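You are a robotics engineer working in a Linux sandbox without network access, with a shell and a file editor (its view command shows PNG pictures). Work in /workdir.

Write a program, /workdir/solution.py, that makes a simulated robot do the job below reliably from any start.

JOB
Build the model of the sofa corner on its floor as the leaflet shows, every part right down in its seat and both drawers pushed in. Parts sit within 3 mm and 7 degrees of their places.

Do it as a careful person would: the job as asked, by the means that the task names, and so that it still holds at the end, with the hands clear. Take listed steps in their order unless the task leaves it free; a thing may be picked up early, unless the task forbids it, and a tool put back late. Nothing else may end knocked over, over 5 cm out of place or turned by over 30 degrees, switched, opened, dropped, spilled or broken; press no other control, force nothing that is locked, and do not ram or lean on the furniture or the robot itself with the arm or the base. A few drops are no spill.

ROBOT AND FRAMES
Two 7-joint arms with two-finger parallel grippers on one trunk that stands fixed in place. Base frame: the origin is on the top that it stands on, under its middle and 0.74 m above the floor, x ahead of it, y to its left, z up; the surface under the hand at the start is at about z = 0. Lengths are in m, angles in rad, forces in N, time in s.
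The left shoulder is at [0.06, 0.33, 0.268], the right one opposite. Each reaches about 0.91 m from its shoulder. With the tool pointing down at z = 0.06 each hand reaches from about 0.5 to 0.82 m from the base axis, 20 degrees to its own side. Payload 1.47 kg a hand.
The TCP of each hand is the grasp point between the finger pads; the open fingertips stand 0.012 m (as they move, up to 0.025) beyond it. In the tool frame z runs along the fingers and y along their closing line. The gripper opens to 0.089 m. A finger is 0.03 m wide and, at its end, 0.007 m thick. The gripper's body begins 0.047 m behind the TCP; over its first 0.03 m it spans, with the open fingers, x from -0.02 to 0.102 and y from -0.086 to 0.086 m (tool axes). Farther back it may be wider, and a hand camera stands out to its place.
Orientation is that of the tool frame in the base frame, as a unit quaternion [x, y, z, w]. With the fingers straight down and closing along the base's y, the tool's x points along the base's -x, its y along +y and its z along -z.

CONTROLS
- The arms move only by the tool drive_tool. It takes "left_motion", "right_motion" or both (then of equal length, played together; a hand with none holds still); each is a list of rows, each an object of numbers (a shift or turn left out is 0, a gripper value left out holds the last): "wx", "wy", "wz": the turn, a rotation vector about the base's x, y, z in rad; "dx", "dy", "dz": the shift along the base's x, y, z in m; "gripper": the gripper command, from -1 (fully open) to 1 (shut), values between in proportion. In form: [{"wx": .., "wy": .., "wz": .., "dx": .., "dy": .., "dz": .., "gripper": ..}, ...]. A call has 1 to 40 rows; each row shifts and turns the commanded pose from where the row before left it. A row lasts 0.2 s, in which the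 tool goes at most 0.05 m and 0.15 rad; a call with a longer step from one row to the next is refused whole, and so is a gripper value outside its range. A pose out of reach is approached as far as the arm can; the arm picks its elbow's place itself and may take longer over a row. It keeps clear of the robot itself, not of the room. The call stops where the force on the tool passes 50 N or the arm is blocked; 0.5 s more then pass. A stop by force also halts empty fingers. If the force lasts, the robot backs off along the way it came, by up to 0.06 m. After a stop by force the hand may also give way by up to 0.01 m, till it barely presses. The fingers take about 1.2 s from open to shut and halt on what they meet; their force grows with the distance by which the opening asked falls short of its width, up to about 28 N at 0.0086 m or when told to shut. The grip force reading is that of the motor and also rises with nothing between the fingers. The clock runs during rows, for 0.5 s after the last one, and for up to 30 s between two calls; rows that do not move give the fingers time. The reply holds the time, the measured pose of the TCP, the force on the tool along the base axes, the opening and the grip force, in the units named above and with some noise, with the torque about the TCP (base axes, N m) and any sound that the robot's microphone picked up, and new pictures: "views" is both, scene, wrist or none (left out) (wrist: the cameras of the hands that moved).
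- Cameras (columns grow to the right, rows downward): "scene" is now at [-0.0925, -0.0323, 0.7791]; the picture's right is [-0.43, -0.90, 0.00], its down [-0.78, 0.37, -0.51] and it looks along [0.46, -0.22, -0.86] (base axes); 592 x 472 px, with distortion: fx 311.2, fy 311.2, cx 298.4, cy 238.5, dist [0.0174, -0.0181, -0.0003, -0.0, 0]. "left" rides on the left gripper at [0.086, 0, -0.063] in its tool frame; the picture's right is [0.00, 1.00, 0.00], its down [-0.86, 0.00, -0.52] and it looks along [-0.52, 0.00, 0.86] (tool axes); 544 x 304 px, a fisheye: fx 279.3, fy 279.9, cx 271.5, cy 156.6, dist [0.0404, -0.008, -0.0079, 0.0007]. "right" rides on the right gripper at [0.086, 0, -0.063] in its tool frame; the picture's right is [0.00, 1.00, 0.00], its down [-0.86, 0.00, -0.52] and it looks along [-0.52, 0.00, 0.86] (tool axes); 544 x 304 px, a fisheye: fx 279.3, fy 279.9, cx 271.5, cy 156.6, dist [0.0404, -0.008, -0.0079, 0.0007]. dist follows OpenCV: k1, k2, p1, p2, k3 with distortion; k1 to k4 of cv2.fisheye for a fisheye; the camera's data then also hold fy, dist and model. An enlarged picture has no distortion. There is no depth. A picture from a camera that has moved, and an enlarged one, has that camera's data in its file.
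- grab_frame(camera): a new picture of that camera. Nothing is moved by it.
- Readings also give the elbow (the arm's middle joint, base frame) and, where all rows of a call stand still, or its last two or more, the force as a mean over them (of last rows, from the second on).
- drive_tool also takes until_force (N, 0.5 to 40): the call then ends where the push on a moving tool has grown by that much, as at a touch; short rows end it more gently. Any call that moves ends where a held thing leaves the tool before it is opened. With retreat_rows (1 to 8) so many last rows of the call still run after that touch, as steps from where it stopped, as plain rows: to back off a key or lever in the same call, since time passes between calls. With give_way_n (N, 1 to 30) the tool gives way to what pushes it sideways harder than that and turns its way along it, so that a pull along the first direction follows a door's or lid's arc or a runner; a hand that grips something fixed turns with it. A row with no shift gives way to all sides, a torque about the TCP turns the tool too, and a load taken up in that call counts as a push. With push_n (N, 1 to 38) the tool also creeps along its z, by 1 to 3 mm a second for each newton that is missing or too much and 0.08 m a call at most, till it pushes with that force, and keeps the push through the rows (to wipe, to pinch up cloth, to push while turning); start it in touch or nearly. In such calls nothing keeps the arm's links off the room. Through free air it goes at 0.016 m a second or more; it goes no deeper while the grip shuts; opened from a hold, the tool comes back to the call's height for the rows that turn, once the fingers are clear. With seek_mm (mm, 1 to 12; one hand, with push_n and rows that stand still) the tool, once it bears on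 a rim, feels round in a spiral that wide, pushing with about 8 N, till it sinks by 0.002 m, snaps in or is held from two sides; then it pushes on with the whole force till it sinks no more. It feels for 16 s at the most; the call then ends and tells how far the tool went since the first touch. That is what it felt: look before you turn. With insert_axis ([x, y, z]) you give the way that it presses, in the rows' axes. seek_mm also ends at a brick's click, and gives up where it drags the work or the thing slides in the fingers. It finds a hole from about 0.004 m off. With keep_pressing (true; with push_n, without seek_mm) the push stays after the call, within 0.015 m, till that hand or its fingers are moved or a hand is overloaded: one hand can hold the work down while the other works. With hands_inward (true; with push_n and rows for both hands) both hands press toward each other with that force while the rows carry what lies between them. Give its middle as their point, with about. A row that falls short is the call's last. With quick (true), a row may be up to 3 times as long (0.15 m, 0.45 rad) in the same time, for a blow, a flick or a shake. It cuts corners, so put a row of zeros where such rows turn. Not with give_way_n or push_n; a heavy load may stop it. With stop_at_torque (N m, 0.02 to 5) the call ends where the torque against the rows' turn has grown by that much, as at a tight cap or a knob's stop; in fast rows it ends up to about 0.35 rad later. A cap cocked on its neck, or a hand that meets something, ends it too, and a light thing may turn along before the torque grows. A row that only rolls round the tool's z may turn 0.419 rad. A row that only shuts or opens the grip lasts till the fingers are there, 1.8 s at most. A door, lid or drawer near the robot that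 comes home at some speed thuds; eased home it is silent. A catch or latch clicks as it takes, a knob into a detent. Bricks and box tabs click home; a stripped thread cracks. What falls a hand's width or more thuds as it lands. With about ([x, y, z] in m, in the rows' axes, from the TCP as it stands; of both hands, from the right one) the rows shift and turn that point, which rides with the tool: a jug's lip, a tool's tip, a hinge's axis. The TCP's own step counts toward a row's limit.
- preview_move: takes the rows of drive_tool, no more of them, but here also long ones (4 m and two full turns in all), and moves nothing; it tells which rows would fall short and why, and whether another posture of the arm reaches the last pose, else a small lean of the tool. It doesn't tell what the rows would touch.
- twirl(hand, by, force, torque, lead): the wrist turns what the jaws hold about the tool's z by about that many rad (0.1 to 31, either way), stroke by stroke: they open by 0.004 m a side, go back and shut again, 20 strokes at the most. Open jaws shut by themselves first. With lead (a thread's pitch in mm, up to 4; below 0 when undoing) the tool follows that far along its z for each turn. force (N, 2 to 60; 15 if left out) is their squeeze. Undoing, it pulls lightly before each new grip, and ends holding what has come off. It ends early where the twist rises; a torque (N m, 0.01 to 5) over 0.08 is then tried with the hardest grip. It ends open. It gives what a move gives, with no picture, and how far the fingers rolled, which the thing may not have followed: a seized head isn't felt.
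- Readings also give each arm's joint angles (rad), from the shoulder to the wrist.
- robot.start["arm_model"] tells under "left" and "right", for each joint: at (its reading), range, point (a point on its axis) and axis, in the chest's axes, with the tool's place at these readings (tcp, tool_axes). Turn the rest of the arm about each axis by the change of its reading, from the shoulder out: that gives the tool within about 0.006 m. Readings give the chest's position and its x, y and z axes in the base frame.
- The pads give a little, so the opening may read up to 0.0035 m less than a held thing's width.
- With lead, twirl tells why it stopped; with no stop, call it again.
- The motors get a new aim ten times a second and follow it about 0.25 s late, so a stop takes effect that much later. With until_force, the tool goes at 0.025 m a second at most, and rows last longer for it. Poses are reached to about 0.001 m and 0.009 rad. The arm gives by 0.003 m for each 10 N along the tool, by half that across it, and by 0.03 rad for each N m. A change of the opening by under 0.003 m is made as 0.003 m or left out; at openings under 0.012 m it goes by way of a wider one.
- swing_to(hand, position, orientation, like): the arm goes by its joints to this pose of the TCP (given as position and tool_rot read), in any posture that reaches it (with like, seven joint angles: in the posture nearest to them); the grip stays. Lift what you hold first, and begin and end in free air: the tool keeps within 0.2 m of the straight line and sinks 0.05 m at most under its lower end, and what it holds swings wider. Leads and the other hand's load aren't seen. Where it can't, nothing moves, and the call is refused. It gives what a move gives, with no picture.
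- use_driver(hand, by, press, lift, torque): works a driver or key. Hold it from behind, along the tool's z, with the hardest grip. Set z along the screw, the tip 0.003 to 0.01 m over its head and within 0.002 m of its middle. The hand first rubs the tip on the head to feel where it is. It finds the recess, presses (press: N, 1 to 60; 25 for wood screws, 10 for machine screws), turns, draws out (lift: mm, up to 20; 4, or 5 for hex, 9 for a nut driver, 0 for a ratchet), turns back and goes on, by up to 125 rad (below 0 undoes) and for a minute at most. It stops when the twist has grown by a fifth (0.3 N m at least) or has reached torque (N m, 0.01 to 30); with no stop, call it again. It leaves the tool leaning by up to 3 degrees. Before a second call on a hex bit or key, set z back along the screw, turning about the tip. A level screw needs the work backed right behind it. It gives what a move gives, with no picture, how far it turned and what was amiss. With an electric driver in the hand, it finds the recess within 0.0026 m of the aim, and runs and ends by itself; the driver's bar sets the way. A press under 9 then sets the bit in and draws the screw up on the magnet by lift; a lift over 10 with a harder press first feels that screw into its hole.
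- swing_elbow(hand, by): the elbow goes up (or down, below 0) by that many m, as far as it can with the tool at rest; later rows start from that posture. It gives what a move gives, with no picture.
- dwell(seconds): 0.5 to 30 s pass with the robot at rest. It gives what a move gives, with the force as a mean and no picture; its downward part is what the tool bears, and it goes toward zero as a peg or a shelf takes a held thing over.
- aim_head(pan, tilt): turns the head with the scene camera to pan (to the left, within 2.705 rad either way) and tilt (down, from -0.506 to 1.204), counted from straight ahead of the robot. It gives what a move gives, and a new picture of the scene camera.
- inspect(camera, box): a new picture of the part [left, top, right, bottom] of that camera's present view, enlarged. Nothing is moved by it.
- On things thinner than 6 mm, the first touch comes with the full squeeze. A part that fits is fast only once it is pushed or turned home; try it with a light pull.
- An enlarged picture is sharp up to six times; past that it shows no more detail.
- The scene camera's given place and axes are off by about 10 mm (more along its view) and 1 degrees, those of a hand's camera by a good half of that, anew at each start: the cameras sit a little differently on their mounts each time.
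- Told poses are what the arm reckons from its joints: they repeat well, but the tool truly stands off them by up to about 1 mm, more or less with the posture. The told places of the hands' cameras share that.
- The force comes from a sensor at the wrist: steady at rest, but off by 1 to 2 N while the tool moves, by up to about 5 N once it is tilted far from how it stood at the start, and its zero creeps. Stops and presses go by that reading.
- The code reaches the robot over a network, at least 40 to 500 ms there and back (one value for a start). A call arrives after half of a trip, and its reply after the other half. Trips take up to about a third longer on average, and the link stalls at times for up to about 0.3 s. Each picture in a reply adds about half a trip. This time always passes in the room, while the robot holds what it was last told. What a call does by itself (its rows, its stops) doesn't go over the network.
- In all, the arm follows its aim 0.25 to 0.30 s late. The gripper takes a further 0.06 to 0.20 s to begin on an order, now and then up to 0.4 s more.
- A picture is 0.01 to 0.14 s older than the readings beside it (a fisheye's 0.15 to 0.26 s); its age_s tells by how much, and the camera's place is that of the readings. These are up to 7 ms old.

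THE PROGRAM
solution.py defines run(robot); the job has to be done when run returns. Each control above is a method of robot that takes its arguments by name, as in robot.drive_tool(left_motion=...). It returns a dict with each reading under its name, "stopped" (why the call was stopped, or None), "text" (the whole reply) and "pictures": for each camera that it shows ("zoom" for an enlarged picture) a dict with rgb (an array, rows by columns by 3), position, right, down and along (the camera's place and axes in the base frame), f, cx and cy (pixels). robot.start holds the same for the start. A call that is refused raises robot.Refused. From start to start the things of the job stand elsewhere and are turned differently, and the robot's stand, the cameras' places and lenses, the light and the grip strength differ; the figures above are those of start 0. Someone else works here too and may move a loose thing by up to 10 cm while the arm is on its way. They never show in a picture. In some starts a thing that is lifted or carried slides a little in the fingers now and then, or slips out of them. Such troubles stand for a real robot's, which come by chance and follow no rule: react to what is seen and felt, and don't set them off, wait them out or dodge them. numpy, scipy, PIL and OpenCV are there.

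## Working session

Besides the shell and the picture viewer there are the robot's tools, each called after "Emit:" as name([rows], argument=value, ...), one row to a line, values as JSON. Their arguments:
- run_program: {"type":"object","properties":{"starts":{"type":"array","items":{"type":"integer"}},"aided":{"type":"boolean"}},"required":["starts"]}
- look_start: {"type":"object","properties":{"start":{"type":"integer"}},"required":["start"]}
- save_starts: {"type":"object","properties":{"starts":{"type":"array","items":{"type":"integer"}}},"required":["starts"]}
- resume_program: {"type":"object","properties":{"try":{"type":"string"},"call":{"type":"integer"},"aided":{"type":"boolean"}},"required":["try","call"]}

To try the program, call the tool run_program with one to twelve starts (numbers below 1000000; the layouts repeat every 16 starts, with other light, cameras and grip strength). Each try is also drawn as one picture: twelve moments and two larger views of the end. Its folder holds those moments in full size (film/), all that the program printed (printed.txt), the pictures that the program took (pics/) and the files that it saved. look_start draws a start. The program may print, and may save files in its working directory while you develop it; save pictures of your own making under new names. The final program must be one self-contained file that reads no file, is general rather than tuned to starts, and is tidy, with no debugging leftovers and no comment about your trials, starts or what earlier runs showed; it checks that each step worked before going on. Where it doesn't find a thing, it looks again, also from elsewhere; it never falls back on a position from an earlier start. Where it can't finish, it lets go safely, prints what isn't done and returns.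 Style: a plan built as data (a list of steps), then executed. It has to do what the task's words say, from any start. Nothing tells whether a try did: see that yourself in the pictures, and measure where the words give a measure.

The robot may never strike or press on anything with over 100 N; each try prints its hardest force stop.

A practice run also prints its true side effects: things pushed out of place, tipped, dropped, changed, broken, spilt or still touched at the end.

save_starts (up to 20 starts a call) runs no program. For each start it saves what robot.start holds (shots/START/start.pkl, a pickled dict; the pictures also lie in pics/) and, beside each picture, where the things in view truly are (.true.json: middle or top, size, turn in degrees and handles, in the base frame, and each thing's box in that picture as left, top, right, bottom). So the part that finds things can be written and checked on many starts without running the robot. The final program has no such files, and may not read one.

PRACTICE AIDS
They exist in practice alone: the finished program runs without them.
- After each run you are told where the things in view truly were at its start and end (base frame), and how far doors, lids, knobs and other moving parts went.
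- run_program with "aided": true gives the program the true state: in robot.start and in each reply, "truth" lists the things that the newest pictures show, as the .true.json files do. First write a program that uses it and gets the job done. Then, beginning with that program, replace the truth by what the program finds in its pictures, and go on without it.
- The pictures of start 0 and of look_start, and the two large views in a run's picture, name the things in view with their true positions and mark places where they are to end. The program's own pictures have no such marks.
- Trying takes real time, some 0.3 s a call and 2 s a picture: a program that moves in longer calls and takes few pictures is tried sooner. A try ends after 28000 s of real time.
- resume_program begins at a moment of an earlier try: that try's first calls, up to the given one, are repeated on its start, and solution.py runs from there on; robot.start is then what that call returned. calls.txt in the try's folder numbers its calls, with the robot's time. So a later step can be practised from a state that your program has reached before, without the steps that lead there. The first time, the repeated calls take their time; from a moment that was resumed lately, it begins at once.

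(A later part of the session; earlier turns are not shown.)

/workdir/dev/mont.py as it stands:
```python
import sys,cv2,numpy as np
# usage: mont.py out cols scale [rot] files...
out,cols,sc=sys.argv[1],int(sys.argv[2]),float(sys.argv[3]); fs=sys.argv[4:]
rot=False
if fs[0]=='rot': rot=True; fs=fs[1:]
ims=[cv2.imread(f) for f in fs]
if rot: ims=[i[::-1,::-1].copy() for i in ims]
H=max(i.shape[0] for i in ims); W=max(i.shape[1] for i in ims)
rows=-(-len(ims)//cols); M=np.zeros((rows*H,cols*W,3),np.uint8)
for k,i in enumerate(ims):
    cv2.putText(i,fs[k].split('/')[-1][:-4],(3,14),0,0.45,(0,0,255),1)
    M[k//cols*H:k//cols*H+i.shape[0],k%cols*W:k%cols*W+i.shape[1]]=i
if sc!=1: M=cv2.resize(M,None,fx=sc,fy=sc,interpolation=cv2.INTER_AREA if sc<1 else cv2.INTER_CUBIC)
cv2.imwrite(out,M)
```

```bash
cd /workdir; ls runs/045_start52 | grep -i "trestle" | grep jpg | head -30; cat src/d_parts.py
```

```text
s072_look_trestle.jpg
s073_grip_trestle.jpg
s074_seat_trestle.jpg
s075_after_trestle.jpg
s076_look_trestle.jpg
s077_againtrestle_trestle.jpg
s078_againtrestle_trestle.jpg
s079_againtrestle_trestle.jpg
s082_againtrestle_trestle.jpg
s083_againtrestle_trestle.jpg
s084_againtrestle_trestle.jpg
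s085_look_trestle.jpg
s086_againtrestle_trestle.jpg
s087_againtrestle_trestle.jpg
s088_againtrestle_trestle.jpg
s089_look_trestle.jpg
s090_againtrestle_trestle.jpg
s091_againtrestle_trestle.jpg
s092_againtrestle_trestle.jpg
s093_againtrestle_trestle.jpg
s094_againtrestle_trestle.jpg
s095_againtrestle_trestle.jpg
s096_againtrestle_trestle.jpg
s097_againtrestle_trestle.jpg
s098_againtrestle_trestle.jpg
s099_againtrestle_trestle.jpg
s100_againtrestle_trestle.jpg
s101_againtrestle_trestle.jpg
s102_againtrestle_trestle.jpg
s103_againtrestle_trestle.jpg


# ---------------------------------------------------------------------------
# The kit (mm). Each part has its origin in the middle of its underside,
# x to the right and y to the back as it stands in the model.
# ---------------------------------------------------------------------------

X, Y, Z = range(3)
ROUND = 0

# Colours as they differ from the table's: log red/green, log green/blue, log brightness.
BEECH, YELLOW, BRASS = (0.08, 0.10, -0.15), (0.03, 0.80, 0.0), (0.11, 0.44, -0.2)
GREY, BLUE, DARK, BLACK = (-0.07, -0.14, 0.1), (-0.2, -0.3, 0.1), (-0.05, -0.22, -0.9), (0.0, -0.07, -1.3)
GREEN, TEAL, BROWN = (-0.32, -0.06, 0.0), (-0.45, -0.16, -0.6), (0.11, -0.05, -0.55)


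@dataclass(eq=False)
class Kind:
    name: str
    shape: Shape
    colours: tuple = ()
    grips: tuple = ()       # (closing axis, x, y and z range of what the pads can bear on)
    turns: int = 1          # in how many ways it can be turned on the spot and look the same
    falls: tuple = ()       # the sides that it readily comes to lie on
    perches: tuple = ()     # other sides that it can stand on
    mirrors: bool = False   # its sides mirror the table, so only upper faces show its colour
    seated_shape: Shape = None      # what shows of it in its seat, if not all

    def __post_init__(self):
        self.seated_shape = self.seated_shape or self.shape
        self.blocks = np.array([block(*np.c_[s.corners.min(0), s.corners.max(0)] / MM) for s in self.shape.solids])
        self.bulk = block(*np.c_[self.shape.low, self.shape.high] / MM)[None]
        self.rests = [np.eye(4)] + [self.lying_on(side) for side in (*self.falls, *self.perches)]

    def lying_on(self, side):
        """Its pose on the table, with that side down and its middle over the origin."""
        planes = ConvexHull(self.shape.corners).equations
        nearness = planes[:, :3] @ side / -(planes[:, :3] @ self.shape.middle + planes[:, 3])
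        down = unit(planes[nearness > nearness.max() * (1 - 1e-6), :3].mean(0))
        T = frame(turn=Rotation.align_vectors([-UP], [down])[0].as_matrix())
        return shifted(T, -np.r_[apply(T, self.shape.middle)[:2], apply(T, self.shape.corners)[:, 2].min()])


@dataclass(eq=False)
class Thing:
    kind: Kind
    pose: np.ndarray
    seated: bool = False
    doubt: bool = False     # its sides were not clearly told apart
    fallen: bool = False    # it may have come to lie on any of them

    @property
    def middle(self):
        return apply(self.pose, self.kind.shape.middle)

    @property
    def corners(self):
        return apply(self.pose, self.kind.shape.corners)

    @property
    def blocks(self):
        return carried(self.pose, self.kind.blocks)

    @property
    def top(self):
        """The height of its upper face, pins left out."""
        return apply(self.pose, self.kind.shape.solids[0].corners)[:, 2].max()

    def lies_under(self, point, margin=5 * MM):
        shape, local = self.kind.shape, apply(inv(self.pose), point)
        return (np.abs(local - shape.middle) < (shape.high - shape.low) / 2 + margin)[:2].all()

    @property
    def coloured(self):
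        """For each solid, the corners of what shows the part's colour."""
        clouds = [apply(self.pose, solid.corners) for solid in self.kind.shape.solids]
        return [c[c[:, 2] > c[:, 2].max() - 1 * MM] for c in clouds] if self.kind.mirrors else clouds


def cushion(name, size, axes, holes, **more):
    flat = [span(length - 6, middle) for length, middle in zip(size, (0, 0, size[2] / 2))]
    whole = [span(size[0]), span(size[1]), (0, size[2])]
    grips = [(axis, *flat[:axis], whole[axis], *flat[axis + 1:]) for axis in axes]
    return Kind(name, Shape([box(*whole, rounded=4)], holes), [YELLOW], grips, **more)


def pin(x, y, foot, top, radius=3.0):
    return turned([(foot, radius), (top - 2, radius), (top, radius - 1.3)], x, y, 16)


def sockets(*places):
    return [circle(x, y, 0, 3.4, 12)[::-1] for x, y in places]


def on_front(outline):
    """An outline drawn on a level face, stood up so that it faces the front."""
    return np.array(outline)[:, [0, 2, 1]]


FRONT, REAR, LEFT, RIGHT, HEAD = (0, -1, 0), (0, 1, 0), (-1, 0, 0), (1, 0, 0), (0, 0, 1)
BASE_PINS = [(s * x, y) for s in BOTH for x, y in ((14.7, -8.2), (50.7, -8.2), (75.2, -19.2), (75.2, 2.8), (55, 21.2))]
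BUTTONS = [on_front(circle(6.43 * k, z, -7.35, 1.95, 8)) for k in range(-9, 10, 2) for z in (24.9, 38.9)]

FLOOR = Kind("floor", Shape(
    [box((-150, 210), (-140, 80), (0, 30), outlined=False)],
    [circle(66 * i, 17 * j, 30, 4.45, 16) for i in BOTH for j in BOTH]
    + [rectangle(32 * i, -94, 30, 12.65, 48.6) for i in BOTH]
    + [rectangle(0, 66, 30, 200.9, 12.75), rectangle(152, 26, 30, 100.8, 40.7), circle(-120, 22, 30, 16.3)]))
LANDMARKS = Shape(FLOOR.shape.solids, FLOOR.shape.holes, [rectangle(30, -30, 30, 360, 220), rectangle(-1.4, -50, 30.4, 187, 164.2)])
LEG = Kind("leg", Shape([turned([(0, 3.2), (1, 4.15), (10.6, 4.15)]), turned([(10.6, 4.3), (22.2, 6.5), (32.1, 6.5)]),
                         pin(0, 0, 32.1, 39, 3.5)]),
           [BEECH], [(X, span(13), span(4), (22.2, 32.1)), (Z, span(6), span(6), (0, 39))], ROUND, falls=[FRONT])
BASE = Kind("base", Shape([box(span(167.8), span(57.8), (0, 16), rounded=3)] + [pin(x, y, 16, 23.8) for x, y in BASE_PINS],
                          sockets(*itertools.product((-66, 66), (-17, 17)))),
            [YELLOW], [(Y, span(162), span(57.8), (2.5, 13.5))], perches=[HEAD, LEFT, RIGHT])
PAD = cushion("pad", (63.8, 40.8, 13.9), (X, Y), sockets((-18, 0), (18, 0)), turns=2, falls=[HEAD], perches=[FRONT, REAR])
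BACK = cushion("back", (167.8, 14.7, 50), (Y, Z), BUTTONS + sockets((-55, 0), (55, 0)),
               falls=[FRONT, REAR], perches=[LEFT, RIGHT])
ARMREST = cushion("armrest", (16.9, 40.8, 32.2), (X, Y, Z), sockets((0, -11), (0, 11)),
                  turns=2, falls=[RIGHT], perches=[FRONT, REAR, HEAD])
TRESTLE = Kind("trestle", Shape([box(span(12), span(48), (0, 12.5)), box(span(12), span(48), (34, 41.4)), pin(0, 0, 41.4, 50)]
                                + [box(span(12), span(4.9, 21.55 * s), (12.5, 34)) for s in BOTH]),
               [GREY], [(Y, span(12), span(48), (0, 41.4)), (X, span(12), span(48), (34, 41.4))], 2,
               falls=[RIGHT], perches=[FRONT], mirrors=True)
TOP = Kind("table top", Shape([box(span(103.7), span(53.6), (0, 8.5))]),
           [GREEN], [(Y, span(103.7), span(53.6), (0, 8.5))], 2)
STAND = Kind("lamp stand", Shape([turned([(0, 14.2), (2, 15.75), (11.9, 15.75)], creases=True), turned([(82, 5.9), (100, 5.9)], creases=True),
                                  turned([(11.9, 11), (64, 6)], outlined=False), turned([(64, 6), (82, 4.5)], outlined=False),
                                  pin(0, 0, 100, 112)]),
             [BRASS], [(X, span(11.8), span(4), (82, 100)), (X, span(31.5), span(4), (2, 11.9))], ROUND, falls=[FRONT])
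SHADE = Kind("lampshade", Shape([turned([(0, 18), (27, 17.1)], creases=True)], sockets((0, 0))),
             [GREY], [(X, span(35.5), span(4), (0, 27)), (Z, span(24), span(24), (0, 27))], ROUND, falls=[FRONT, HEAD])
SIDEBOARD = Kind("sideboard", Shape([Solid(rectangle(0, 0, 0, 97.4, 37.4) + rectangle(0, 0, 1.3, 100, 40) + rectangle(0, 0, 77.4, 100, 40))],
                                    [circle(26, 0, 77.4, 7.5)] + [on_front(rectangle(24 * s, 56.5, -20, 44, 21)) for s in BOTH]),
                 [DARK, BLACK], [(Y, span(100), span(40), (0, 77.4)), (Z, span(100), span(40), (0, 77.4))],
                 falls=[FRONT, REAR], perches=[LEFT, RIGHT])
SIDEBOARD_TOP = Shape([box(span(100), span(40), (76.4, 77.4), outlined=False)], marks=[rectangle(0, 0, 77.4, 100, 40)])
VASE = Kind("vase", Shape([turned([(0, 6.7), (8.2, 6.7)]), turned([(8.2, 7), (13.6, 9.5), (23.8, 9.5), (30.5, 4.7)]),
                           turned([(30.5, 4.7), (36.8, 5.85)], creases=True)]),
            [TEAL], [(X, span(19), span(4), (13.6, 23.8)), (Z, span(8), span(8), (0, 36.8))], ROUND, falls=[FRONT])
KNOB = box(span(12), (-24, -11), (4.5, 15.3))
DRAWER = Kind("drawer", Shape([Solid([corner for y, less in ((-11, 0), (22, 0), (24, 4))
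                                      for corner in on_front(rectangle(0, 9.85, y, 42.8 - less, 19.7 - less))]), KNOB]),
              [DARK], [(X, span(12), (-24, -11), (4.5, 15.3)), (X, span(42.8), (-11, 24), (0, 19.7)),
                       (Z, span(12), (-24, -11), (4.5, 15.3)), (Z, span(42.8), (-11, 24), (0, 19.7))],
              perches=[LEFT, RIGHT, REAR], seated_shape=Shape([KNOB]))
WINDOW = Kind("window", Shape([box(span(200), span(12), (0, 139))]),
              [GREY, BLUE], [(Y, span(200), span(12), (0, 139))], 2, perches=[FRONT])
WINDOW.rests[0] = upright(0, 0, 6.5 * MM)

WINDOW_RACK = Kind("window rack", Shape([box(span(220), span(40), (0, 16))]), [BROWN], turns=2)
LEG_RACK = Kind("leg rack", Shape([box(span(160), span(40), (0, 16))], [circle(20 * k, 0, 16, 4.9, 12) for k in (-3, -1, 1, 3)]),
                [BROWN], turns=2)
LEAFLET = Kind("leaflet", Shape([Solid([(210 * s, y + t, z) for s in BOTH for y, z in ((0, 0), (151, 262)) for t in (0, 4)], False)]))
LEAFLET.blocks = np.vstack([carried(frame(turn=(-30 * DEG, 0, 0)), [block(span(432), (-6, 10), (0, 310))]),
                            [block(span(428), (-10, 175), (0, 12)), block(span(300), (80, 175), (0, 140))]])
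```

```bash
cd /workdir; rm -f pics/m.png; python dev/mont.py pics/m.png 3 1 runs/045_start52/s076_look_trestle.jpg runs/045_start52/s077_againtrestle_trestle.jpg runs/045_start52/s078_againtrestle_trestle.jpg runs/045_start52/s085_look_trestle.jpg runs/045_start52/s089_look_trestle.jpg runs/045_start52/s090_againtrestle_trestle.jpg; for s in 46 50; do grep -n "found trestle\|look trestle\|TROUBLE" runs/045_start$s/log.txt | cut -c1-160; grep -i trestle runs/045_start$s/printed.txt | tail -4 | cut -c1-200; done
```

```text
18:found trestle [ 544.02 -181.62   25.  ] [0. 0. 1.] -1.51 ([0.67, 0.56], 0.73)
19:found trestle [ 309.92 -542.42   25.  ] [0. 0. 1.] 88.47 ([0.56, 0.61, 0.44, 0.2], 0.75)
74:TROUBLE the pad slipped out of the fingers
148:look trestle [1.68 4.36 0.  ] -13.37 0.44 0.75
149:TROUBLE the trestle is not where it was seen
151:found trestle [ 542.26 -175.41   25.  ] [0. 0. 1.] -2.19 ([0.13, 0.67, 0.53], 0.51)
154:look trestle [ 0.45 -0.67  0.  ] 0.17 0.76 1.00
163:look trestle [3.98 7.57 0.  ] 2.30 0.40 0.74
164:TROUBLE the trestle is not where it was seen
166:found trestle [ 543.61 -160.97   25.  ] [0. 0. 1.] -7.59 ([0.7, 0.15, 0.61], 0.53)
169:look trestle [-0.27 -5.16  0.  ] 6.31 0.69 1.00
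171:TROUBLE the trestle could not be gripped
173:found trestle [ 543.36 -140.88   25.  ] [0. 0. 1.] -1.13 ([0.75, 0.11, 0.65], 0.5)
176:look trestle [3.04 2.37 0.  ] -0.10 0.33 0.75
177:TROUBLE the trestle is not where it was seen
180:found trestle [ 541.44 -192.76   24.  ] [0. 1. 0.] -4.79 ([0.51, 0.74], 0.61)
183:TROUBLE the trestle can't be taken as it was seen
185:found trestle [ 151.95 -410.94   25.  ] [0. 0. 1.] 77.13 ([0.36, 0.45, 0.49, 0.27, 0.56], 0.73)
188:look trestle [-1.01 -0.04 -0.  ] 0.56 0.84 1.00
195:TROUBLE the trestle is not clearly seen in its seat
199:found trestle [ 331.99 -132.42   54.  ] [0. 1. 0.] 89.82 ([0.43], 0.69)
216:TROUBLE the table top has been moved
286:TROUBLE the drawer may have toppled
right trestle: the trestle could not be gripped.
right trestle: the trestle is not where it was seen.
right trestle: the trestle can't be taken as it was seen.
right trestle: the trestle is not clearly seen in its seat.
19:found trestle [ 215.59 -558.51   25.  ] [0. 0. 1.] 57.25 ([0.5, 0.44, 0.59, 0.59, 0.58], 0.8)
20:found trestle [ 544.84 -228.9    25.  ] [0. 0. 1.] -0.60 ([0.63, 0.57, 0.72], 0.71)
131:look trestle [-0.58 -0.37 -0.  ] -0.04 0.90 1.00
140:look trestle [2.11 0.58 0.  ] -1.62 0.44 0.73
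141:TROUBLE the trestle is not where it was seen
143:found trestle [ 545.42 -217.72   25.  ] [0. 0. 1.] -1.48 ([0.17, 0.81, 0.52], 0.55)
146:look trestle [3.94 1.99 0.  ] 1.17 0.55 0.66
147:TROUBLE the trestle is not where it was seen
149:found trestle [ 551.95 -101.71   24.  ] [0. 1. 0.] 179.47 ([0.05, 0.77], 0.57)
152:TROUBLE the trestle can't be taken as it was seen
154:found trestle [ 544.86 -230.2    24.  ] [0. 1. 0.] -1.04 ([0.57, 0.73], 0.59)
157:TROUBLE the trestle can't be taken as it was seen
159:found trestle [ 543.65 -349.28   25.  ] [0. 0. 1.] -0.86 ([0.54, 0.2, 0.6], 0.53)
162:look trestle [-4.76 -2.64 -0.  ] 4.60 0.44 0.66
163:TROUBLE the trestle is not where it was seen
165:found trestle [ 540.92 -407.02   25.  ] [0. 0. 1.] -0.00 ([0.29, 0.58, 0.27], 0.64)
168:look trestle [5.15 7.96 0.  ] 1.22 0.33 0.72
169:TROUBLE the trestle is not where it was seen
171:found trestle [ 550.79 -208.77   25.  ] [0. 0. 1.] 0.67 ([0.54], 0.59)
174:TROUBLE the trestle can't be taken as it was seen
176:found trestle [ 552.47 -126.57   24.  ] [0. 1. 0.] 178.29 ([0.0, 0.09, 0.71], 0.64)
179:TROUBLE the trestle can't be taken as it was seen
181:found trestle [ 544.3 -228.8   25. ] [0. 0. 1.] -0.50 ([0.55, 0.71], 0.71)
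184:look trestle [ 3.05  1.05 -0.  ] -1.49 0.44 0.73
185:TROUBLE the trestle is not where it was seen
187:found trestle [ 116.84 -427.87   25.  ] [0. 0. 1.] 86.34 ([0.4, 0.57, 0.54, 0.47, 0.18], 0.76)
190:look trestle [-0.77  0.12  0.  ] 0.17 0.85 1.00
right trestle: the trestle is not where it was seen.
right trestle: the trestle can't be taken as it was seen.
right trestle: the trestle can't be taken as it was seen.
right trestle: the trestle is not where it was seen.
```

View /workdir/pics/m.png

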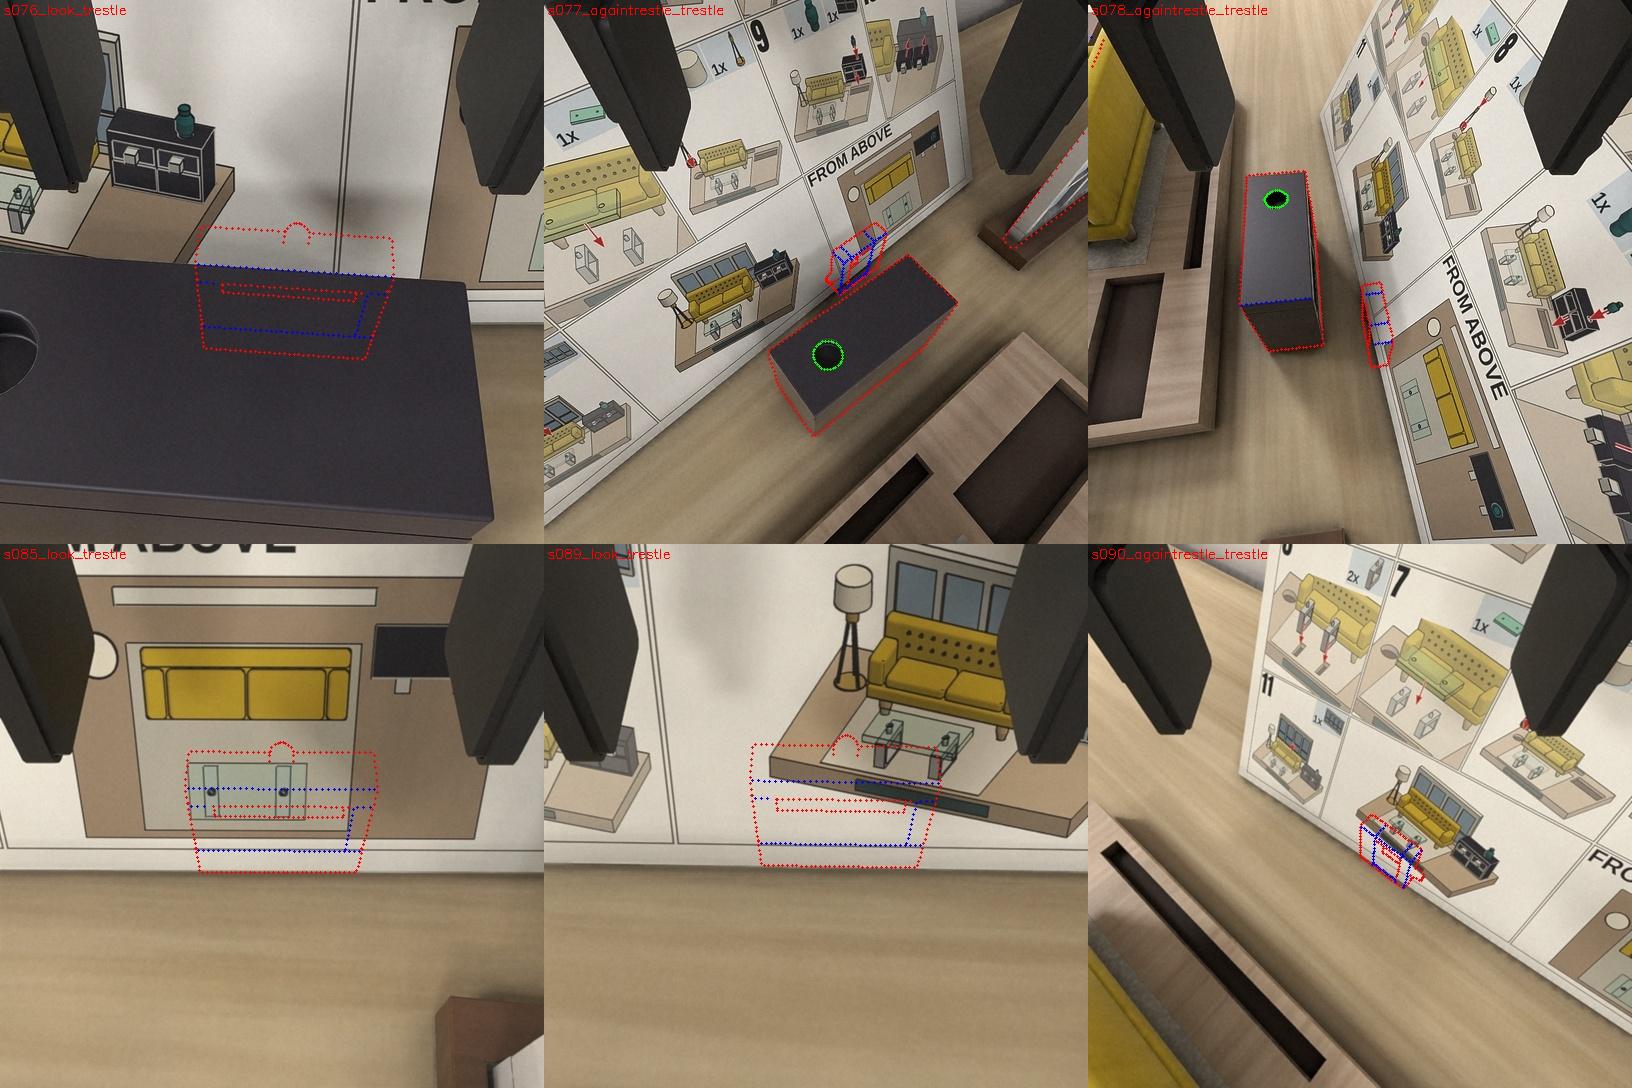

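```bash
cd /workdir; cat src/g_moves.py; sed -n '/^def clearance/,/^def [a-z_]*(/p' src/b_space.py
```

```text
# ---------------------------------------------------------------------------
# What stands on the table, and the arms' ways through it
# ---------------------------------------------------------------------------

TABLE = block((-500, 1500), (-1500, 1500), (-100, 0))
UNKNOWN_HEIGHT = 160    # mm: how tall things are taken to be until they are known
UPWARD, ACROSS, DOWNWARD = slice(0, 7), slice(6, 31), slice(30, 37)


def pointing_down(position, yaw, tilt=0.0):
    """A tool frame whose camera looks toward yaw; tilt raises its view."""
    return upright(*position, yaw) @ frame(turn=(0, -tilt, 0)) @ DOWN


def ways(foot, start, goal):
    """Paths from one tool frame to another, cheapest first: up, round the arm's foot at one height, and down."""
    along = np.r_[np.zeros(6), np.linspace(0, 1, 25), np.ones(6)]
    ends = np.array([start[:3, 3], goal[:3, 3]]) - foot
    bearing = np.interp(along, (0, 1), np.arctan2(ends[:, 1], ends[:, 0]))
    radius = np.interp(along, (0, 1), norm(ends[:, :2], axis=1))
    short = yaw_of(goal @ inv(start))
    options = []
    for turn in (short, short - np.copysign(2 * np.pi, short)):
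        rest = turn_of(upright(0, 0, 0, -turn) @ goal @ inv(start))
        turns = Rotation.from_rotvec(np.outer(along, turn * UP)) * Rotation.from_rotvec(np.outer(along, rest))
        path = np.tile(np.eye(4), (len(along), 1, 1))
        path[:, :3, :3] = turns.as_matrix() @ start[:3, :3]
        low, high = np.sort(ends[:, 2])
        levels = [(low + rise, 0.1 - rise / 4) for rise in (0, 0.03, 0.06, 0.11) if low + rise < high - 0.02]
        levels += [(high + rise, rise) for rise in (0, 0.025, 0.05, 0.09, 0.14, 0.21)]
        for (level, rise), bulge in itertools.product(levels, (0, 0.08, -0.08, 0.16)):
            r = radius + bulge * np.sqrt(np.abs(np.sin(np.pi * along)))
            z = np.interp(np.arange(len(along)), (0, 6, 30, 36), (ends[0, 2], level, level, ends[1, 2]))
            path[:, :3, 3] = foot + np.c_[r * np.cos(bearing), r * np.sin(bearing), z]
            options.append((rise + 0.6 * abs(bulge) + 0.04 * abs(turn), path.copy()))
    return np.array([path for _, path in sorted(options, key=lambda option: option[0])])


class Room:
    """The things known to be on the table, and the blocks of what is only to be kept clear of."""

    def __init__(self, rig):
        self.things, self.bounds, self.fixtures = [], [], [TABLE, *TRUNK]
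        self.fixtures += [arm.chain.column for arm in rig.arms]
        self.wall, self.sides = 1500, (0, 0)
        self.sought = []        # parts that have to be looked for again
        self.losses = []        # parts as they were thought to stand when they were looked for

    def forget(self, things):
        self.things = [thing for thing in self.things if thing not in things]
        self.sought = [thing for thing in self.sought if thing not in things]

    def of(self, kind):
        return [thing for thing in self.things if thing.kind is kind]

    def loose(self, kind=None):
        """The parts of the model, or those of one kind, that are not in their seats."""
        return [thing for thing in self.things if thing.kind.grips and not thing.seated and kind in (None, thing.kind)]

    def times_lost(self, thing):
        return sum(other.kind is thing.kind and alike(other, thing, 10 * MM, 20 * DEG) for other in self.losses)

    @property
    def floor(self):
        return self.of(FLOOR)[0]

    def blocks(self, without=()):
        return [*self.fixtures, *self.bounds, *(b for t in self.things if t not in without for b in t.blocks)]

    def filled(self, kind):
        """The blocks in which no part of this kind can lie. The floor counts up to the bottom of its seats."""
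        left_out = self.sought + self.of(LEAFLET) + self.of(FLOOR) + self.of(WINDOW_RACK) * (kind is WINDOW)
        sunk = Thing(FLOOR, raised(self.floor.pose, -10 * MM))
        return [*self.fixtures, *(b for t in [*self.things, sunk] if t not in left_out for b in t.blocks)]

    def fence(self):
        """Keep clear of the wall, and of whatever stands to either side of the known things."""
        ahead, across, _ = np.vstack([thing.corners for thing in self.things if not thing.seated]).T / MM
        self.sides = min(self.sides[0], across.min() - 65), max(self.sides[1], across.max() + 65)
        self.wall = max(self.wall, ahead.max() + 5)
        self.bounds = [block((self.wall, 1500), (-1500, 1500), (0, 1500))]
        for side in (-1500, self.sides[0]), (self.sides[1], 1500):
            self.bounds += [block((-100, self.wall), side, (0, UNKNOWN_HEIGHT)), block((self.wall - 150, self.wall), side, (0, 280))]

    def add_wall(self, leaflet):
        self.wall = apply(leaflet.pose, (0, 0.175, 0))[0] / MM
        self.bounds = [block((self.wall, 1500), (-1500, 1500), (0, 1500))]

    def supports(self):
        """The things with a flat top on which a part can come to lie."""
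        return [t for t in self.things if t.kind in (FLOOR, LEG_RACK, WINDOW_RACK) or t.seated and t.kind in (BASE, PAD, TOP, SIDEBOARD)]

    def cover(self, without=()):
        return [(t.kind.shape, t.pose) for t in self.things if t not in without and t not in self.sought]


class Mover:
    """Plans and makes the arms' moves. One arm works while the other is parked."""

    def __init__(self, rig, room):
        self.rig, self.room = rig, room

    def robot_blocks(self, arm):
        """The trunk, the parked arm, and this one's own column."""
        other = self.rig.other(arm)
        parked = np.vstack([other.chain.links(other.parking)[0],
                            carried(other.chain.forward(other.parking)[0][0], hand_blocks(OPEN))])
        parked[1:, 4, 0] += 0.008
        return [*TRUNK, *parked, arm.chain.column]

    def obstacles(self, arm, without=()):
        return [*self.room.blocks(without), *self.robot_blocks(arm)]

    def arm_room(self, arm, q, obstacles):
        """The least of the links' clearance and of the joints' leeway (0.1 rad counting as 0.01 m)."""
        flat = q.reshape(-1, 7)
        links = clearance(arm.chain.links(flat)[:, 4:], obstacles) - 0.004
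        return np.minimum(links, 0.1 * (arm.chain.leeway(flat) - 0.03)).reshape(q.shape[:-1])

    def routes(self, arm, start, q, goal, gap=OPEN, load=None):
        """The open paths to a tool frame with their last postures. load is a thing and its pose in the tool frame."""
        obstacles = self.obstacles(arm, load[:1] if load else ())
        paths = ways(arm.chain.foot, start, goal)
        aside = np.minimum(*(norm(paths[..., :2, 3] - end[:2, 3], axis=2) for end in (start, goal)))
        need = np.full(aside.shape, 1 * MM)
        need[:, ACROSS] = np.minimum(3 * MM + 0.3 * aside[:, ACROSS], 12 * MM)
        room = clearance(carried(paths, hand_blocks(gap)), obstacles) - need
        room[:, :6] -= np.minimum(room[:, :1] - 1 * MM, 0)
        if load:
            cargo = carried(paths[:, 6:] @ load[1], load[0].kind.bulk)
            room[:, 6:] = np.minimum(room[:, 6:], clearance(cargo, obstacles) - need[:, 6:])
        paths = paths[room.min(1) >= 0]
        if not len(paths):
            return []
        postures, miss = arm.chain.follow(paths, q)
        room = self.arm_room(arm, postures, obstacles)
        good = (miss < 1 * MM) & (room[:, -1] >= 0) & (room.min(1) >= np.minimum(room[:, 0] - 2 * MM, 0))
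        return list(zip(paths[good], postures[good, -1]))

    def go(self, arm, goal, gap=OPEN, load=None):
        """Bring the tool to a frame; False if there is no way."""
        self.park(self.rig.other(arm))
        for path, _ in self.routes(arm, arm.aim, arm.q, goal, gap, load)[:6]:
            if arm.can_follow(path[1:]):
                stopped = arm.drive(path[UPWARD], path[ACROSS], path[DOWNWARD], rest=2, pace=0.03 if load else 0.045,
                                    grip=None if load else gap)
                if stopped:
                    raise Trouble(f"the {arm.name} arm was stopped: {stopped}")
                return True
        return False

    def rise(self, arm):
        """Bring the empty hand up to where it can swing."""
        high = arm.chain.forward(arm.chain.above(arm.aim))[0][0]
        climb = high[2, 3] - arm.aim[2, 3]
        if climb < 0.02:
            return
        if norm((arm.aim[:3, 3] - arm.chain.foot)[:2]) > 0.3 and arm.can_follow([raised(arm.aim, climb)]):
            arm.drive(raised(arm.aim, climb), rest=0)
        elif not self.go(arm, high, arm.gap):
            arm.drive(raised(shifted(arm.aim, -0.06 * arm.aim[:3, 2]), 0.08), rest=0)

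    def approaches(self, arm, goal, gap):
        """The routes to a tool frame from the poised posture above it."""
        above = arm.chain.above(goal)
        return self.routes(arm, arm.chain.forward(above)[0][0], above, goal, gap)

    def visit(self, arm, goal, gap=OPEN):
        """Bring the empty hand to a tool frame from a fresh posture above it; False if there is no way."""
        if not self.approaches(arm, goal, gap):
            return False
        self.park(self.rig.other(arm))
        self.rise(arm)
        arm.swing(arm.chain.above(goal))
        return self.go(arm, goal, gap)

    def line(self, arm, start, q, goal):
        """The posture at the end of a straight move, or None if the arm can't make it."""
        path = np.array(paced([start, goal], 0.02))
        postures, miss = arm.chain.follow(path[None], q)
        return postures[0, -1] if miss[0] < 1 * MM and self.arm_room(arm, postures, self.obstacles(arm)).min() >= 0 else None

    def park(self, arm):
        if not arm.parked:
            self.rise(arm)
            arm.swing(arm.parking)
            arm.parked = True

    def park_both(self):
        """Park first the arm that has less far to go."""
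        for arm in sorted(self.rig.arms, key=lambda a: abs(a.q[0] - a.parking[0])):
            self.park(arm)

    @property
    def working_arms(self):
        return [arm for arm in self.rig.arms if arm.table_tint is not None]
def clearance(blocks, others, far=0.03):
    """For each set of blocks the least gap to the others, up to far; below 0 where they meet."""
    flat = blocks.reshape(-1, 5, 3)
    gaps = np.full(len(flat), far)
    extent = np.abs(flat[:, 1:4]).sum(1) + flat[:, 4, :1] + far
    low, high = (flat[:, 0] - extent).T.copy(), (flat[:, 0] + extent).T.copy()
    for other in others:
        size = np.abs(other[1:4]).sum(0) + other[4, 0]
        near = np.flatnonzero((low < (other[0] + size)[:, None]).all(0) & (high > (other[0] - size)[:, None]).all(0))
        if not len(near):
            continue
        a = flat[near]
        here = a[:, 0]
        for _ in range(4):
            there = nearest(other, here)
            here = nearest(a, there)
        sides = np.concatenate([a[:, 1:4], np.broadcast_to(other[1:4], (len(a), 3, 3))], 1)
        axes = unit(np.concatenate([sides, (here - there)[:, None]], 1).round(7))
        apart = np.abs(dot(axes, (a[:, 0] - other[0])[:, None])) - np.abs(axes @ sides.transpose(0, 2, 1)).sum(2)
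        apart = np.where(dot(axes, axes) > 0.5, apart, -far).max(1)
        gaps[near] = np.minimum(gaps[near], apart - a[:, 4, 0] - other[4, 0])
    return gaps.reshape(blocks.shape[:-2]).min(-1)


# ---------------------------------------------------------------------------
# The hand and the arm
# ---------------------------------------------------------------------------

OPEN = 0.0888
DOWN = frame(turn=(0, np.pi, 0))


def fingertip(gap):
```

```bash
cd /workdir; grep -n -A6 "def filled" dev/src_ctx2_backup/g_moves.py; ls -d dev/*backup*; for r in 042 043 045; do for d in runs/${r}_*; do echo $d $(grep -m2 "found trestle" $d/log.txt | sed 's/found trestle//; s/\[0. 0. 1.\]//' | tr -s ' ' | cut -c1-90 | tr '\n' '|'); done; done
```

```text
66:    def filled(self, kind):
67-        """The blocks in which no part of this kind can lie."""
68-        return [*self.fixtures, *(b for t in self.things if (kind, t.kind) != (WINDOW, WINDOW_RACK) for b in t.blocks)]
69-
70-    def fence(self):
71-        """Keep clear of the wall, and of whatever stands to either side of the known things."""
72-        ahead, across, _ = np.vstack([thing.corners for thing in self.things if not thing.seated]).T / MM
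dev/src_ctx2_backup
dev/src_ctx_backup
runs/042_start31 [ 306.17 -386.81 25. ] 104.06 ([0.54, 0.67, 0.66, 0.57, 0.68], 0.79)| [ 195.11 -444.3 25. ] 102.17 ([0.58, 0.34, 0.46, 0.49, 0.5], 0.76)|
runs/042_start32 [ 208.38 -496. 25. ] 121.63 ([0.61, 0.55, 0.5, 0.59, 0.66], 0.76)| [ 133.94 -469.37 25. ] 94.37 ([0.5, 0.63, 0.64, 0.43, 0.5], 0.71)|
runs/042_start33 [ 174. -516.26 25. ] 77.23 ([0.6, 0.39, 0.64, 0.57, 0.39], 0.74)| [ 148.92 -382.92 25. ] 85.65 ([0.41, 0.32, 0.51, 0.42, 0.57], 0.78)|
runs/042_start35 [ 158.86 -241.14 25. ] 51.08 ([0.64, 0.56, 0.61, 0.6, 0.33], 0.8)| [ 286.37 -280.8 25. ] 71.00 ([0.6, 0.52, 0.6, 0.53, 0.61], 0.74)|
runs/042_start37 [ 177.38 -608.63 25. ] 100.29 ([0.63, 0.67, 0.51, 0.52], 0.81)| [ 177.24 -524.88 25. ] 112.18 ([0.71, 0.58, 0.7, 0.42, 0.44], 0.76)|
runs/042_start38 [ 130.61 -407.98 25. ] 104.36 ([0.45, 0.55, 0.43, 0.53, 0.54], 0.8)| [ 225.01 -522.58 25. ] 94.60 ([0.51, 0.52, 0.55, 0.49, 0.57], 0.76)|
runs/042_start39 [ 185.38 -336. 25. ] 110.71 ([0.58, 0.54, 0.4, 0.59, 0.42], 0.73)| [ 128.47 -143.51 25. ] 86.08 ([0.58, 0.54, 0.41, 0.0, 0.39], 0.7)|
runs/042_start40 [ 235.19 -469.32 25. ] 103.32 ([0.63, 0.47, 0.51, 0.47, 0.41], 0.83)| [ 159.69 -466.32 25. ] 125.92 ([0.48, 0.52, 0.45, 0.61, 0.0], 0.83)|
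runs/042_start41 [ 279.47 -455.43 25. ] 85.14 ([0.63, 0.66, 0.55, 0.56, 0.52], 0.84)| [ 258.94 -529.9 25. ] 99.98 ([0.59, 0.64, 0.53, 0.55, 0.64], 0.76)|
runs/042_start42 [ 193.35 -549.96 25. ] 101.34 ([0.66, 0.6, 0.61, 0.58, 0.56], 0.74)| [ 541.2 -183.81 25. ] -4.98 ([0.67, 0.69, 0.71], 0.66)|
runs/043_start31
runs/043_start35
runs/043_start40
runs/045_start43 [ 256.64 -488.68 25. ] 83.95 ([0.52, 0.64, 0.48, 0.55, 0.67], 0.74)| [ 104.84 -435.71 25. ] 112.19 ([0.47, 0.55, 0.58, 0.4, 0.53], 0.72)|
runs/045_start44 [ 340.51 -202.97 25. ] 92.28 ([0.64, 0.56, 0.52, 0.54, 0.56], 0.8)| [ 226.64 -271.37 25. ] 112.23 ([0.64, 0.52, 0.55, 0.56, 0.54], 0.73)|
runs/045_start45 [ 324.2 -378.27 25. ] 114.78 ([0.57, 0.64, 0.64, 0.57, 0.6], 0.66)| [ 214.09 -421.05 25. ] 81.98 ([0.45, 0.54, 0.47, 0.46, 0.46], 0.61)|
runs/045_start46 [ 544.02 -181.62 25. ] -1.51 ([0.67, 0.56], 0.73)| [ 309.92 -542.42 25. ] 88.47 ([0.56, 0.61, 0.44, 0.2], 0.75)|
runs/045_start47 [ 306.19 -386.51 25. ] 103.61 ([0.65, 0.56, 0.66, 0.61, 0.65], 0.75)| [ 194.99 -444.28 25. ] 102.20 ([0.45, 0.63, 0.45, 0.54, 0.49], 0.69)|
runs/045_start48 [ 208.09 -495.84 25. ] 121.68 ([0.62, 0.6, 0.51, 0.63, 0.59], 0.75)| [ 133.84 -469.37 25. ] 94.18 ([0.49, 0.62, 0.61, 0.45, 0.55], 0.72)|
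runs/045_start49 [ 172.69 -516.3 25. ] 77.43 ([0.64, 0.41, 0.6, 0.55, 0.52], 0.7)| [ 148.4 -382.89 25. ] 84.85 ([0.36, 0.38, 0.47, 0.43, 0.57], 0.74)|
runs/045_start50 [ 215.59 -558.51 25. ] 57.25 ([0.5, 0.44, 0.59, 0.59, 0.58], 0.8)| [ 544.84 -228.9 25. ] -0.60 ([0.63, 0.57, 0.72], 0.71)|
runs/045_start51 [ 159.54 -242.32 25. ] 51.14 ([0.66, 0.52, 0.59, 0.57, 0.32], 0.8)| [ 287.29 -281.55 25. ] 71.35 ([0.6, 0.58, 0.5, 0.54, 0.61], 0.74)|
runs/045_start52 [152.5 -94.88 25. ] 105.12 ([0.58, 0.57, 0.45, 0.59, 0.53], 0.74)| [533.34 -49.07 25. ] 2.79 ([0.85, 0.6, 0.78], 0.51)|
runs/045_start53 [ 177.25 -608.95 25. ] 99.73 ([0.64, 0.5, 0.67, 0.48], 0.85)| [ 176.61 -525.5 25. ] 112.24 ([0.52, 0.68, 0.7, 0.42, 0.43], 0.77)|
runs/045_start54 [ 224.12 -524.56 25. ] 94.35 ([0.52, 0.53, 0.52, 0.53, 0.55], 0.78)| [ 130.08 -409.85 25. ] 104.08 ([0.56, 0.46, 0.45, 0.54, 0.4], 0.78)|
```

```bash
cd /workdir; cat src/c_view.py; sed -n 1,80p src/f_sight.py
```

```text
# ---------------------------------------------------------------------------
# Pictures, and the fit of shapes to their edges
# ---------------------------------------------------------------------------

class View:
    """A picture with its camera; fix is the camera's true frame in its told one."""

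    def __init__(self, picture, fix=np.eye(4), cover=()):
        self.rgb = picture.get("rgb")
        self.size = np.array(self.rgb.shape[1::-1])
        axes = np.array([picture["right"], picture["down"], picture["along"]]).T
        self.told = frame(picture["position"], Rotation.from_matrix(axes).as_matrix())
        self.T = self.told @ fix
        self.focal = np.array([picture["f"], picture.get("fy", picture["f"])])
        self.centre = np.array([picture["cx"], picture["cy"]])
        self.lens, self.dist = picture.get("model"), picture.get("dist")
        self.cover = list(cover)
        self.bounds = np.array([(0, 0), self.size - 1], float)
        self._smooth = None

    @property
    def eye(self):
        return self.T[:3, 3]

    def pixel(self, local):
        """Pixels of points given in the camera's frame."""
        side, depth = local[..., :2], local[..., 2:]
        if self.lens == "fisheye":
            off = np.maximum(norm(side, axis=-1, keepdims=True), 1e-9)
            angle = np.arctan2(off, depth)
            plane = side / off * angle * np.polyval([*self.dist[3::-1], 1], np.minimum(angle ** 2, 1.7))
        else:
            plane = side / np.maximum(depth, 1e-4)
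            if self.lens:
                plane = plane * np.polyval([*self.dist[1::-1], 1], np.minimum(dot(plane, plane), 2))[..., None]
        return plane * self.focal + self.centre

    def project(self, points):
        return self.pixel(apply(inv(self.T), points))

    def holds(self, pixels, margin=0):
        return ((pixels > self.bounds[0] + margin) & (pixels < self.bounds[1] - margin)).all(-1)

    def covered(self, points, cover=()):
        """Which points lie behind the fingers or other known things."""
        hit = np.zeros(len(points), bool)
        for shape, T in [*self.cover, *cover]:
            hit |= shape.blocks(apply(inv(T), self.eye), apply(inv(T), points))
        return hit

    @property
    def smooth(self):
        if self._smooth is None:
            self._smooth = cv2.GaussianBlur(self.rgb.astype(np.float32), (0, 0), 0.8)
        return self._smooth


def sample(image, pixels):
    pixels = np.atleast_3d(pixels).astype(np.float32) if pixels.ndim == 3 else pixels[None].astype(np.float32)
    return cv2.remap(image, pixels[..., 0], pixels[..., 1], cv2.INTER_LINEAR, borderMode=cv2.BORDER_REPLICATE)


class Edges:
    """The contour of a shape in one view, with the picture's edge strength across it."""

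    def __init__(self, view, shape, local, reach, cover=(), count=220):
        eye = inv(local)[:3, 3]
        self.view = view
        self.scale = view.focal[0] / norm(apply(local, shape.middle))
        self.step = max(3 / self.scale, min(shape.radius * 9 / count, 9 / self.scale))
        points, outward, share, kind = shape.contour(eye, self.step)
        pixels = view.pixel(apply(local, points))
        keep = view.holds(pixels, 3)
        ray = unit(points - eye)
        for side in (-1, 1):
            probes = points + side * 0.7 * MM * outward - 1.5 * MM * ray
            keep[keep] = ~view.covered(apply(view.T @ local, probes[keep]), cover)
        self.seen = share[keep].sum() / max(share.sum(), 1e-9)
        self.points, self.share, self.kind, self.pixels = points[keep], share[keep], kind[keep], pixels[keep]
        tangent = np.cross(outward, ray)[keep]
        along = unit(view.pixel(apply(local, self.points + 1e-4 * tangent)) - self.pixels)
        self.normal = along[:, ::-1] * (1, -1)
        out = view.pixel(apply(local, self.points + 1e-4 * outward[keep])) - self.pixels
        self.normal *= np.sign(dot(self.normal, out))[:, None]
        half = int(reach * self.scale) + 4
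        self.offsets = np.arange(-half, half + 1.0)
        self.strength = np.zeros((len(self.points), len(self.offsets)))
        if len(self.points):
            line = self.pixels[:, None] + self.offsets[:, None] * self.normal[:, None]
            colour = sum(sample(view.smooth, line + k * along[:, None]) for k in (-2.0, 0.0, 2.0)) / 3 + 12
            slope = np.gradient(colour, axis=1) / norm(colour.mean(1) + 12, axis=1)[:, None, None]
            shade = dot(slope, unit(colour))
            tint = norm(slope - shade[..., None] * unit(colour), axis=2)
            self.strength = np.hypot(shade, 4 * tint)
            self.strength[self.kind == HOLE] = np.maximum(shade[self.kind == HOLE], 0)

    def moved(self, local):
        """How far the points go along their normals (pixels) with the shape at another place."""
        return dot(self.view.pixel(apply(local, self.points)) - self.pixels, self.normal)

    def peaks(self, width):
        """Per point the best edge near the contour: its offset and how distinct it is (0 to 1)."""
        s = self.strength
        crest = (s[:, 1:-1] >= s[:, :-2]) & (s[:, 1:-1] > s[:, 2:])
        merit = crest * distinct(s[:, 1:-1]) * np.exp(-0.5 * (self.offsets[1:-1] / width) ** 2)
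        rows, best = np.arange(len(s)), merit.argmax(1) + 1
        left, top, right = s[rows, best - 1], s[rows, best], s[rows, best + 1]
        fine = 0.5 * (right - left) / np.maximum(2 * top - left - right, 1e-9)
        return self.offsets[best] + np.clip(fine, -0.5, 0.5), distinct(top) * (merit.max(1) > 0)

    def ridge(self, blur):
        """The edge strength less its surroundings, smoothed by so many pixels."""
        s = distinct(self.strength).astype(np.float32)
        wide = [cv2.GaussianBlur(s, (2 * int(3 * w) + 1, 1), w, borderType=cv2.BORDER_REPLICATE)
                for w in (blur, 3 * blur + 3)]
        return wide[0] - 0.7 * wide[1]


def distinct(strength):
    return strength ** 2 / (strength ** 2 + 0.016 ** 2)


@dataclass
class Fit:
    x: np.ndarray
    match: float            # share of the contour that lies on an edge of the picture
    seen: float             # share of the contour that is in view
    spread: np.ndarray      # standard error of x
    evidence: float = 0.0   # length of the contour that lies on edges, less that which doesn't (m)


def fit(views, shape, place, x, slack, cover=(), search=None, widths=(1.2, 0.7, 0.4, 0.3, 0.3)):
    """Find the numbers x for which the shape at place(view, x), in the camera's frame, lies on the edges.

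    slack tells how far each number may be off, search gives a grid of steps to try first.
    """
    x, slack = np.array(x, float), np.array(slack, float)
    prior = x.copy()

    def linear(reach):
        edges = [Edges(v, shape, place(v, x), reach, cover) for v in views]
        edges = [e for e in edges if len(e.points) > 5]
        rates = [np.stack([e.moved(place(e.view, x + 1e-4 * d)) for d in np.eye(len(x))], 1) / 1e-4 for e in edges]
        return edges, rates

    if search is not None:
        steps, reach, blur = search
        merit = -0.002 * ((steps / slack) ** 2).sum(1)
        edges, rates = linear(reach)
        for e, rate in zip(edges, rates):
            at = np.clip(np.round(steps @ rate.T - e.offsets[0]), 0, len(e.offsets) - 1).astype(int)
            values = e.ridge(max(1.0, blur * e.scale))[np.arange(len(rate)), at]
            merit += values @ e.share / e.share.sum() / len(edges)
        x += steps[merit.argmax()]
    result = Fit(x, 0.0, 0.0, slack)
    for width in widths:
        edges, rates = linear(3 * width * MM)
        if not edges:
            return Fit(x, 0.0, 0.0, slack)
        soft = np.concatenate([np.full(len(e.points), max(width * MM * e.scale, 1.0)) for e in edges])
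        found = [e.peaks(max(width * MM * e.scale, 1.0)) for e in edges]
        offset, clear = (np.concatenate(c) for c in zip(*found))
        share, rate = np.concatenate([e.share for e in edges]), np.vstack(rates)
        step = np.zeros(len(x))
        for _ in range(4):
            weight = 0.3 * share * clear / (1 + ((offset - rate @ step) / (0.7 * soft)) ** 2) ** 2
            hold = (rate.T * weight) @ rate + np.diag(slack ** -2.0)
            step = np.linalg.solve(hold, (rate.T * weight) @ offset + (prior - x) / slack ** 2)
        x = x + step
        on = clear * (np.abs(offset - rate @ step) < 0.5 + soft)
        length = np.concatenate([e.share * e.step for e in edges])
        result = Fit(x, on @ share / share.sum(), max(e.seen for e in edges), np.sqrt(np.diag(inv(hold))), (2 * on - 1) @ length)
    return result


def grid(*axes):
    """All steps for a search, from (range either way, spacing) for each number."""
    ticks = [np.arange(-round(r / s), round(r / s) + 1) * s for r, s in axes]
    return np.stack(np.meshgrid(*ticks, indexing="ij"), -1).reshape(-1, len(axes))


# ---------------------------------------------------------------------------
# Finding the floor, and setting the cameras right by it
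# ---------------------------------------------------------------------------

FLOOR_TOP = FLOOR.shape.high[2]


def plan_view(view, image, low, high, z, cell):
    """The picture as seen from straight above, rows along x and columns along y; and where it is known."""
    x, y = np.meshgrid(np.arange(low[0], high[0], cell), np.arange(low[1], high[1], cell), indexing="ij")
    local = apply(inv(view.T), np.stack([x, y, np.full_like(x, z)], -1))
    pixels = view.pixel(local)
    return sample(image, pixels), view.holds(pixels) & (local[..., 2] > 0)


def spot_floor(view, middle, reach, yaws):
    """The pose at which the pattern of the floor's dark holes fits the picture best."""
    cell, half = 3 * MM, 85
    low = np.array(middle[:2]) - reach - half * cell
    grey, known = plan_view(view, view.smooth.mean(2), low, 2 * np.array(middle[:2]) - low, FLOOR_TOP, cell)
    around = cv2.morphologyEx(grey, cv2.MORPH_CLOSE, np.ones((21, 21)))
    dark = (np.clip(1.3 - 1.5 * grey / (around + 1), 0, 0.8) * known).astype(np.float32)
    best = (-np.inf, None)
    for yaw in yaws:
        pattern = np.zeros((2 * half + 1, 2 * half + 1), np.float32)
        for hole in FLOOR.shape.holes:
            corners = apply(upright(0, 0, 0, yaw), hole)[:, 1::-1] * MM / cell + half
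            cv2.fillConvexPoly(pattern, np.round(corners * 8).astype(np.int32), 1.0, shift=3)
        pattern = cv2.GaussianBlur(pattern, (0, 0), 1.0) - cv2.GaussianBlur(pattern, (0, 0), 5.0)
        _, score, _, (column, row) = cv2.minMaxLoc(cv2.matchTemplate(dark, pattern, cv2.TM_CCORR))
        if score > best[0]:
            best = score, upright(*(low + (np.array([row, column]) + half) * cell), 0, yaw)
    return best[1]


def fit_freely(view, shape, pose, slack, widths, cover=()):
    """Fit all six freedoms of a pose in one view; returns the pose and the fit."""
    found = fit([view], shape, lambda v, x: inv(v.T) @ pose @ twist(x), np.zeros(6), slack, cover=cover, widths=widths)
    return pose @ twist(found.x), found


def sight_floor(view, guess, reach, turn):
    """The floor's pose in a view of a camera that may still be off by a centimetre, and the fit."""
    pose = spot_floor(view, guess[:3, 3], reach, yaw_of(guess) + grid((turn, 2 * DEG))[:, 0])
    for widths in ((4, 3, 2, 1.5), (1.2, 0.8, 0.6, 0.5)):
        pose, found = fit_freely(view, FLOOR.shape, pose, [0.02] * 3 + [0.04] * 3, widths)
    return pose, found


def solve_fix(sightings, floor, slack):
    """From (told camera, floor in the camera's frame) pairs: the camera's fix, the floor, and the misfit of each."""
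    marks = np.array(rectangle(20, -20, 30, 240, 160)) * MM

    def misfits(x):
        true = apply(floor @ upright(x[6], x[7], 0, x[8]), marks)
        return np.array([apply(told @ twist(x[:6]) @ local, marks) - true for told, local in sightings])

    x = least_squares(lambda x: np.r_[misfits(x).ravel() / (0.3 * MM), x / slack], np.zeros(9), loss="soft_l1", x_scale=MM).x
    return twist(x[:6]), floor @ upright(x[6], x[7], 0, x[8]), norm(misfits(x), axis=2).mean(1)


def calibrate(views, floor):
    """A hand camera's fix from its views of the floor; also the floor and each view's misfit."""
    slack = np.array([0.01] * 3 + [0.015] * 3 + [0.03, 0.03, 0.05])
    fix, sightings = np.eye(4), {}
    for index in [*range(len(views))] * 3:
        view = views[index]
        view.T = view.told @ fix
        fits = [fit_freely(view, FLOOR.shape, floor, [0.003] * 3 + [0.006] * 3, (1.5, 1.0, 0.7, 0.5, 0.4, 0.3))]
        if fits[0][1].match < 0.96:
            fits.append(sight_floor(view, floor, 0.04, 4 * DEG))
        pose, found = max(fits, key=lambda pair: pair[1].match)
        sightings.pop(index, None)
        if found.match > 0.9:
            sightings[index] = view.told, inv(view.T) @ pose
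        if sightings:
            fix, floor, misfits = solve_fix(list(sightings.values()), floor, slack)
    return fix, floor, misfits if sightings else []
```

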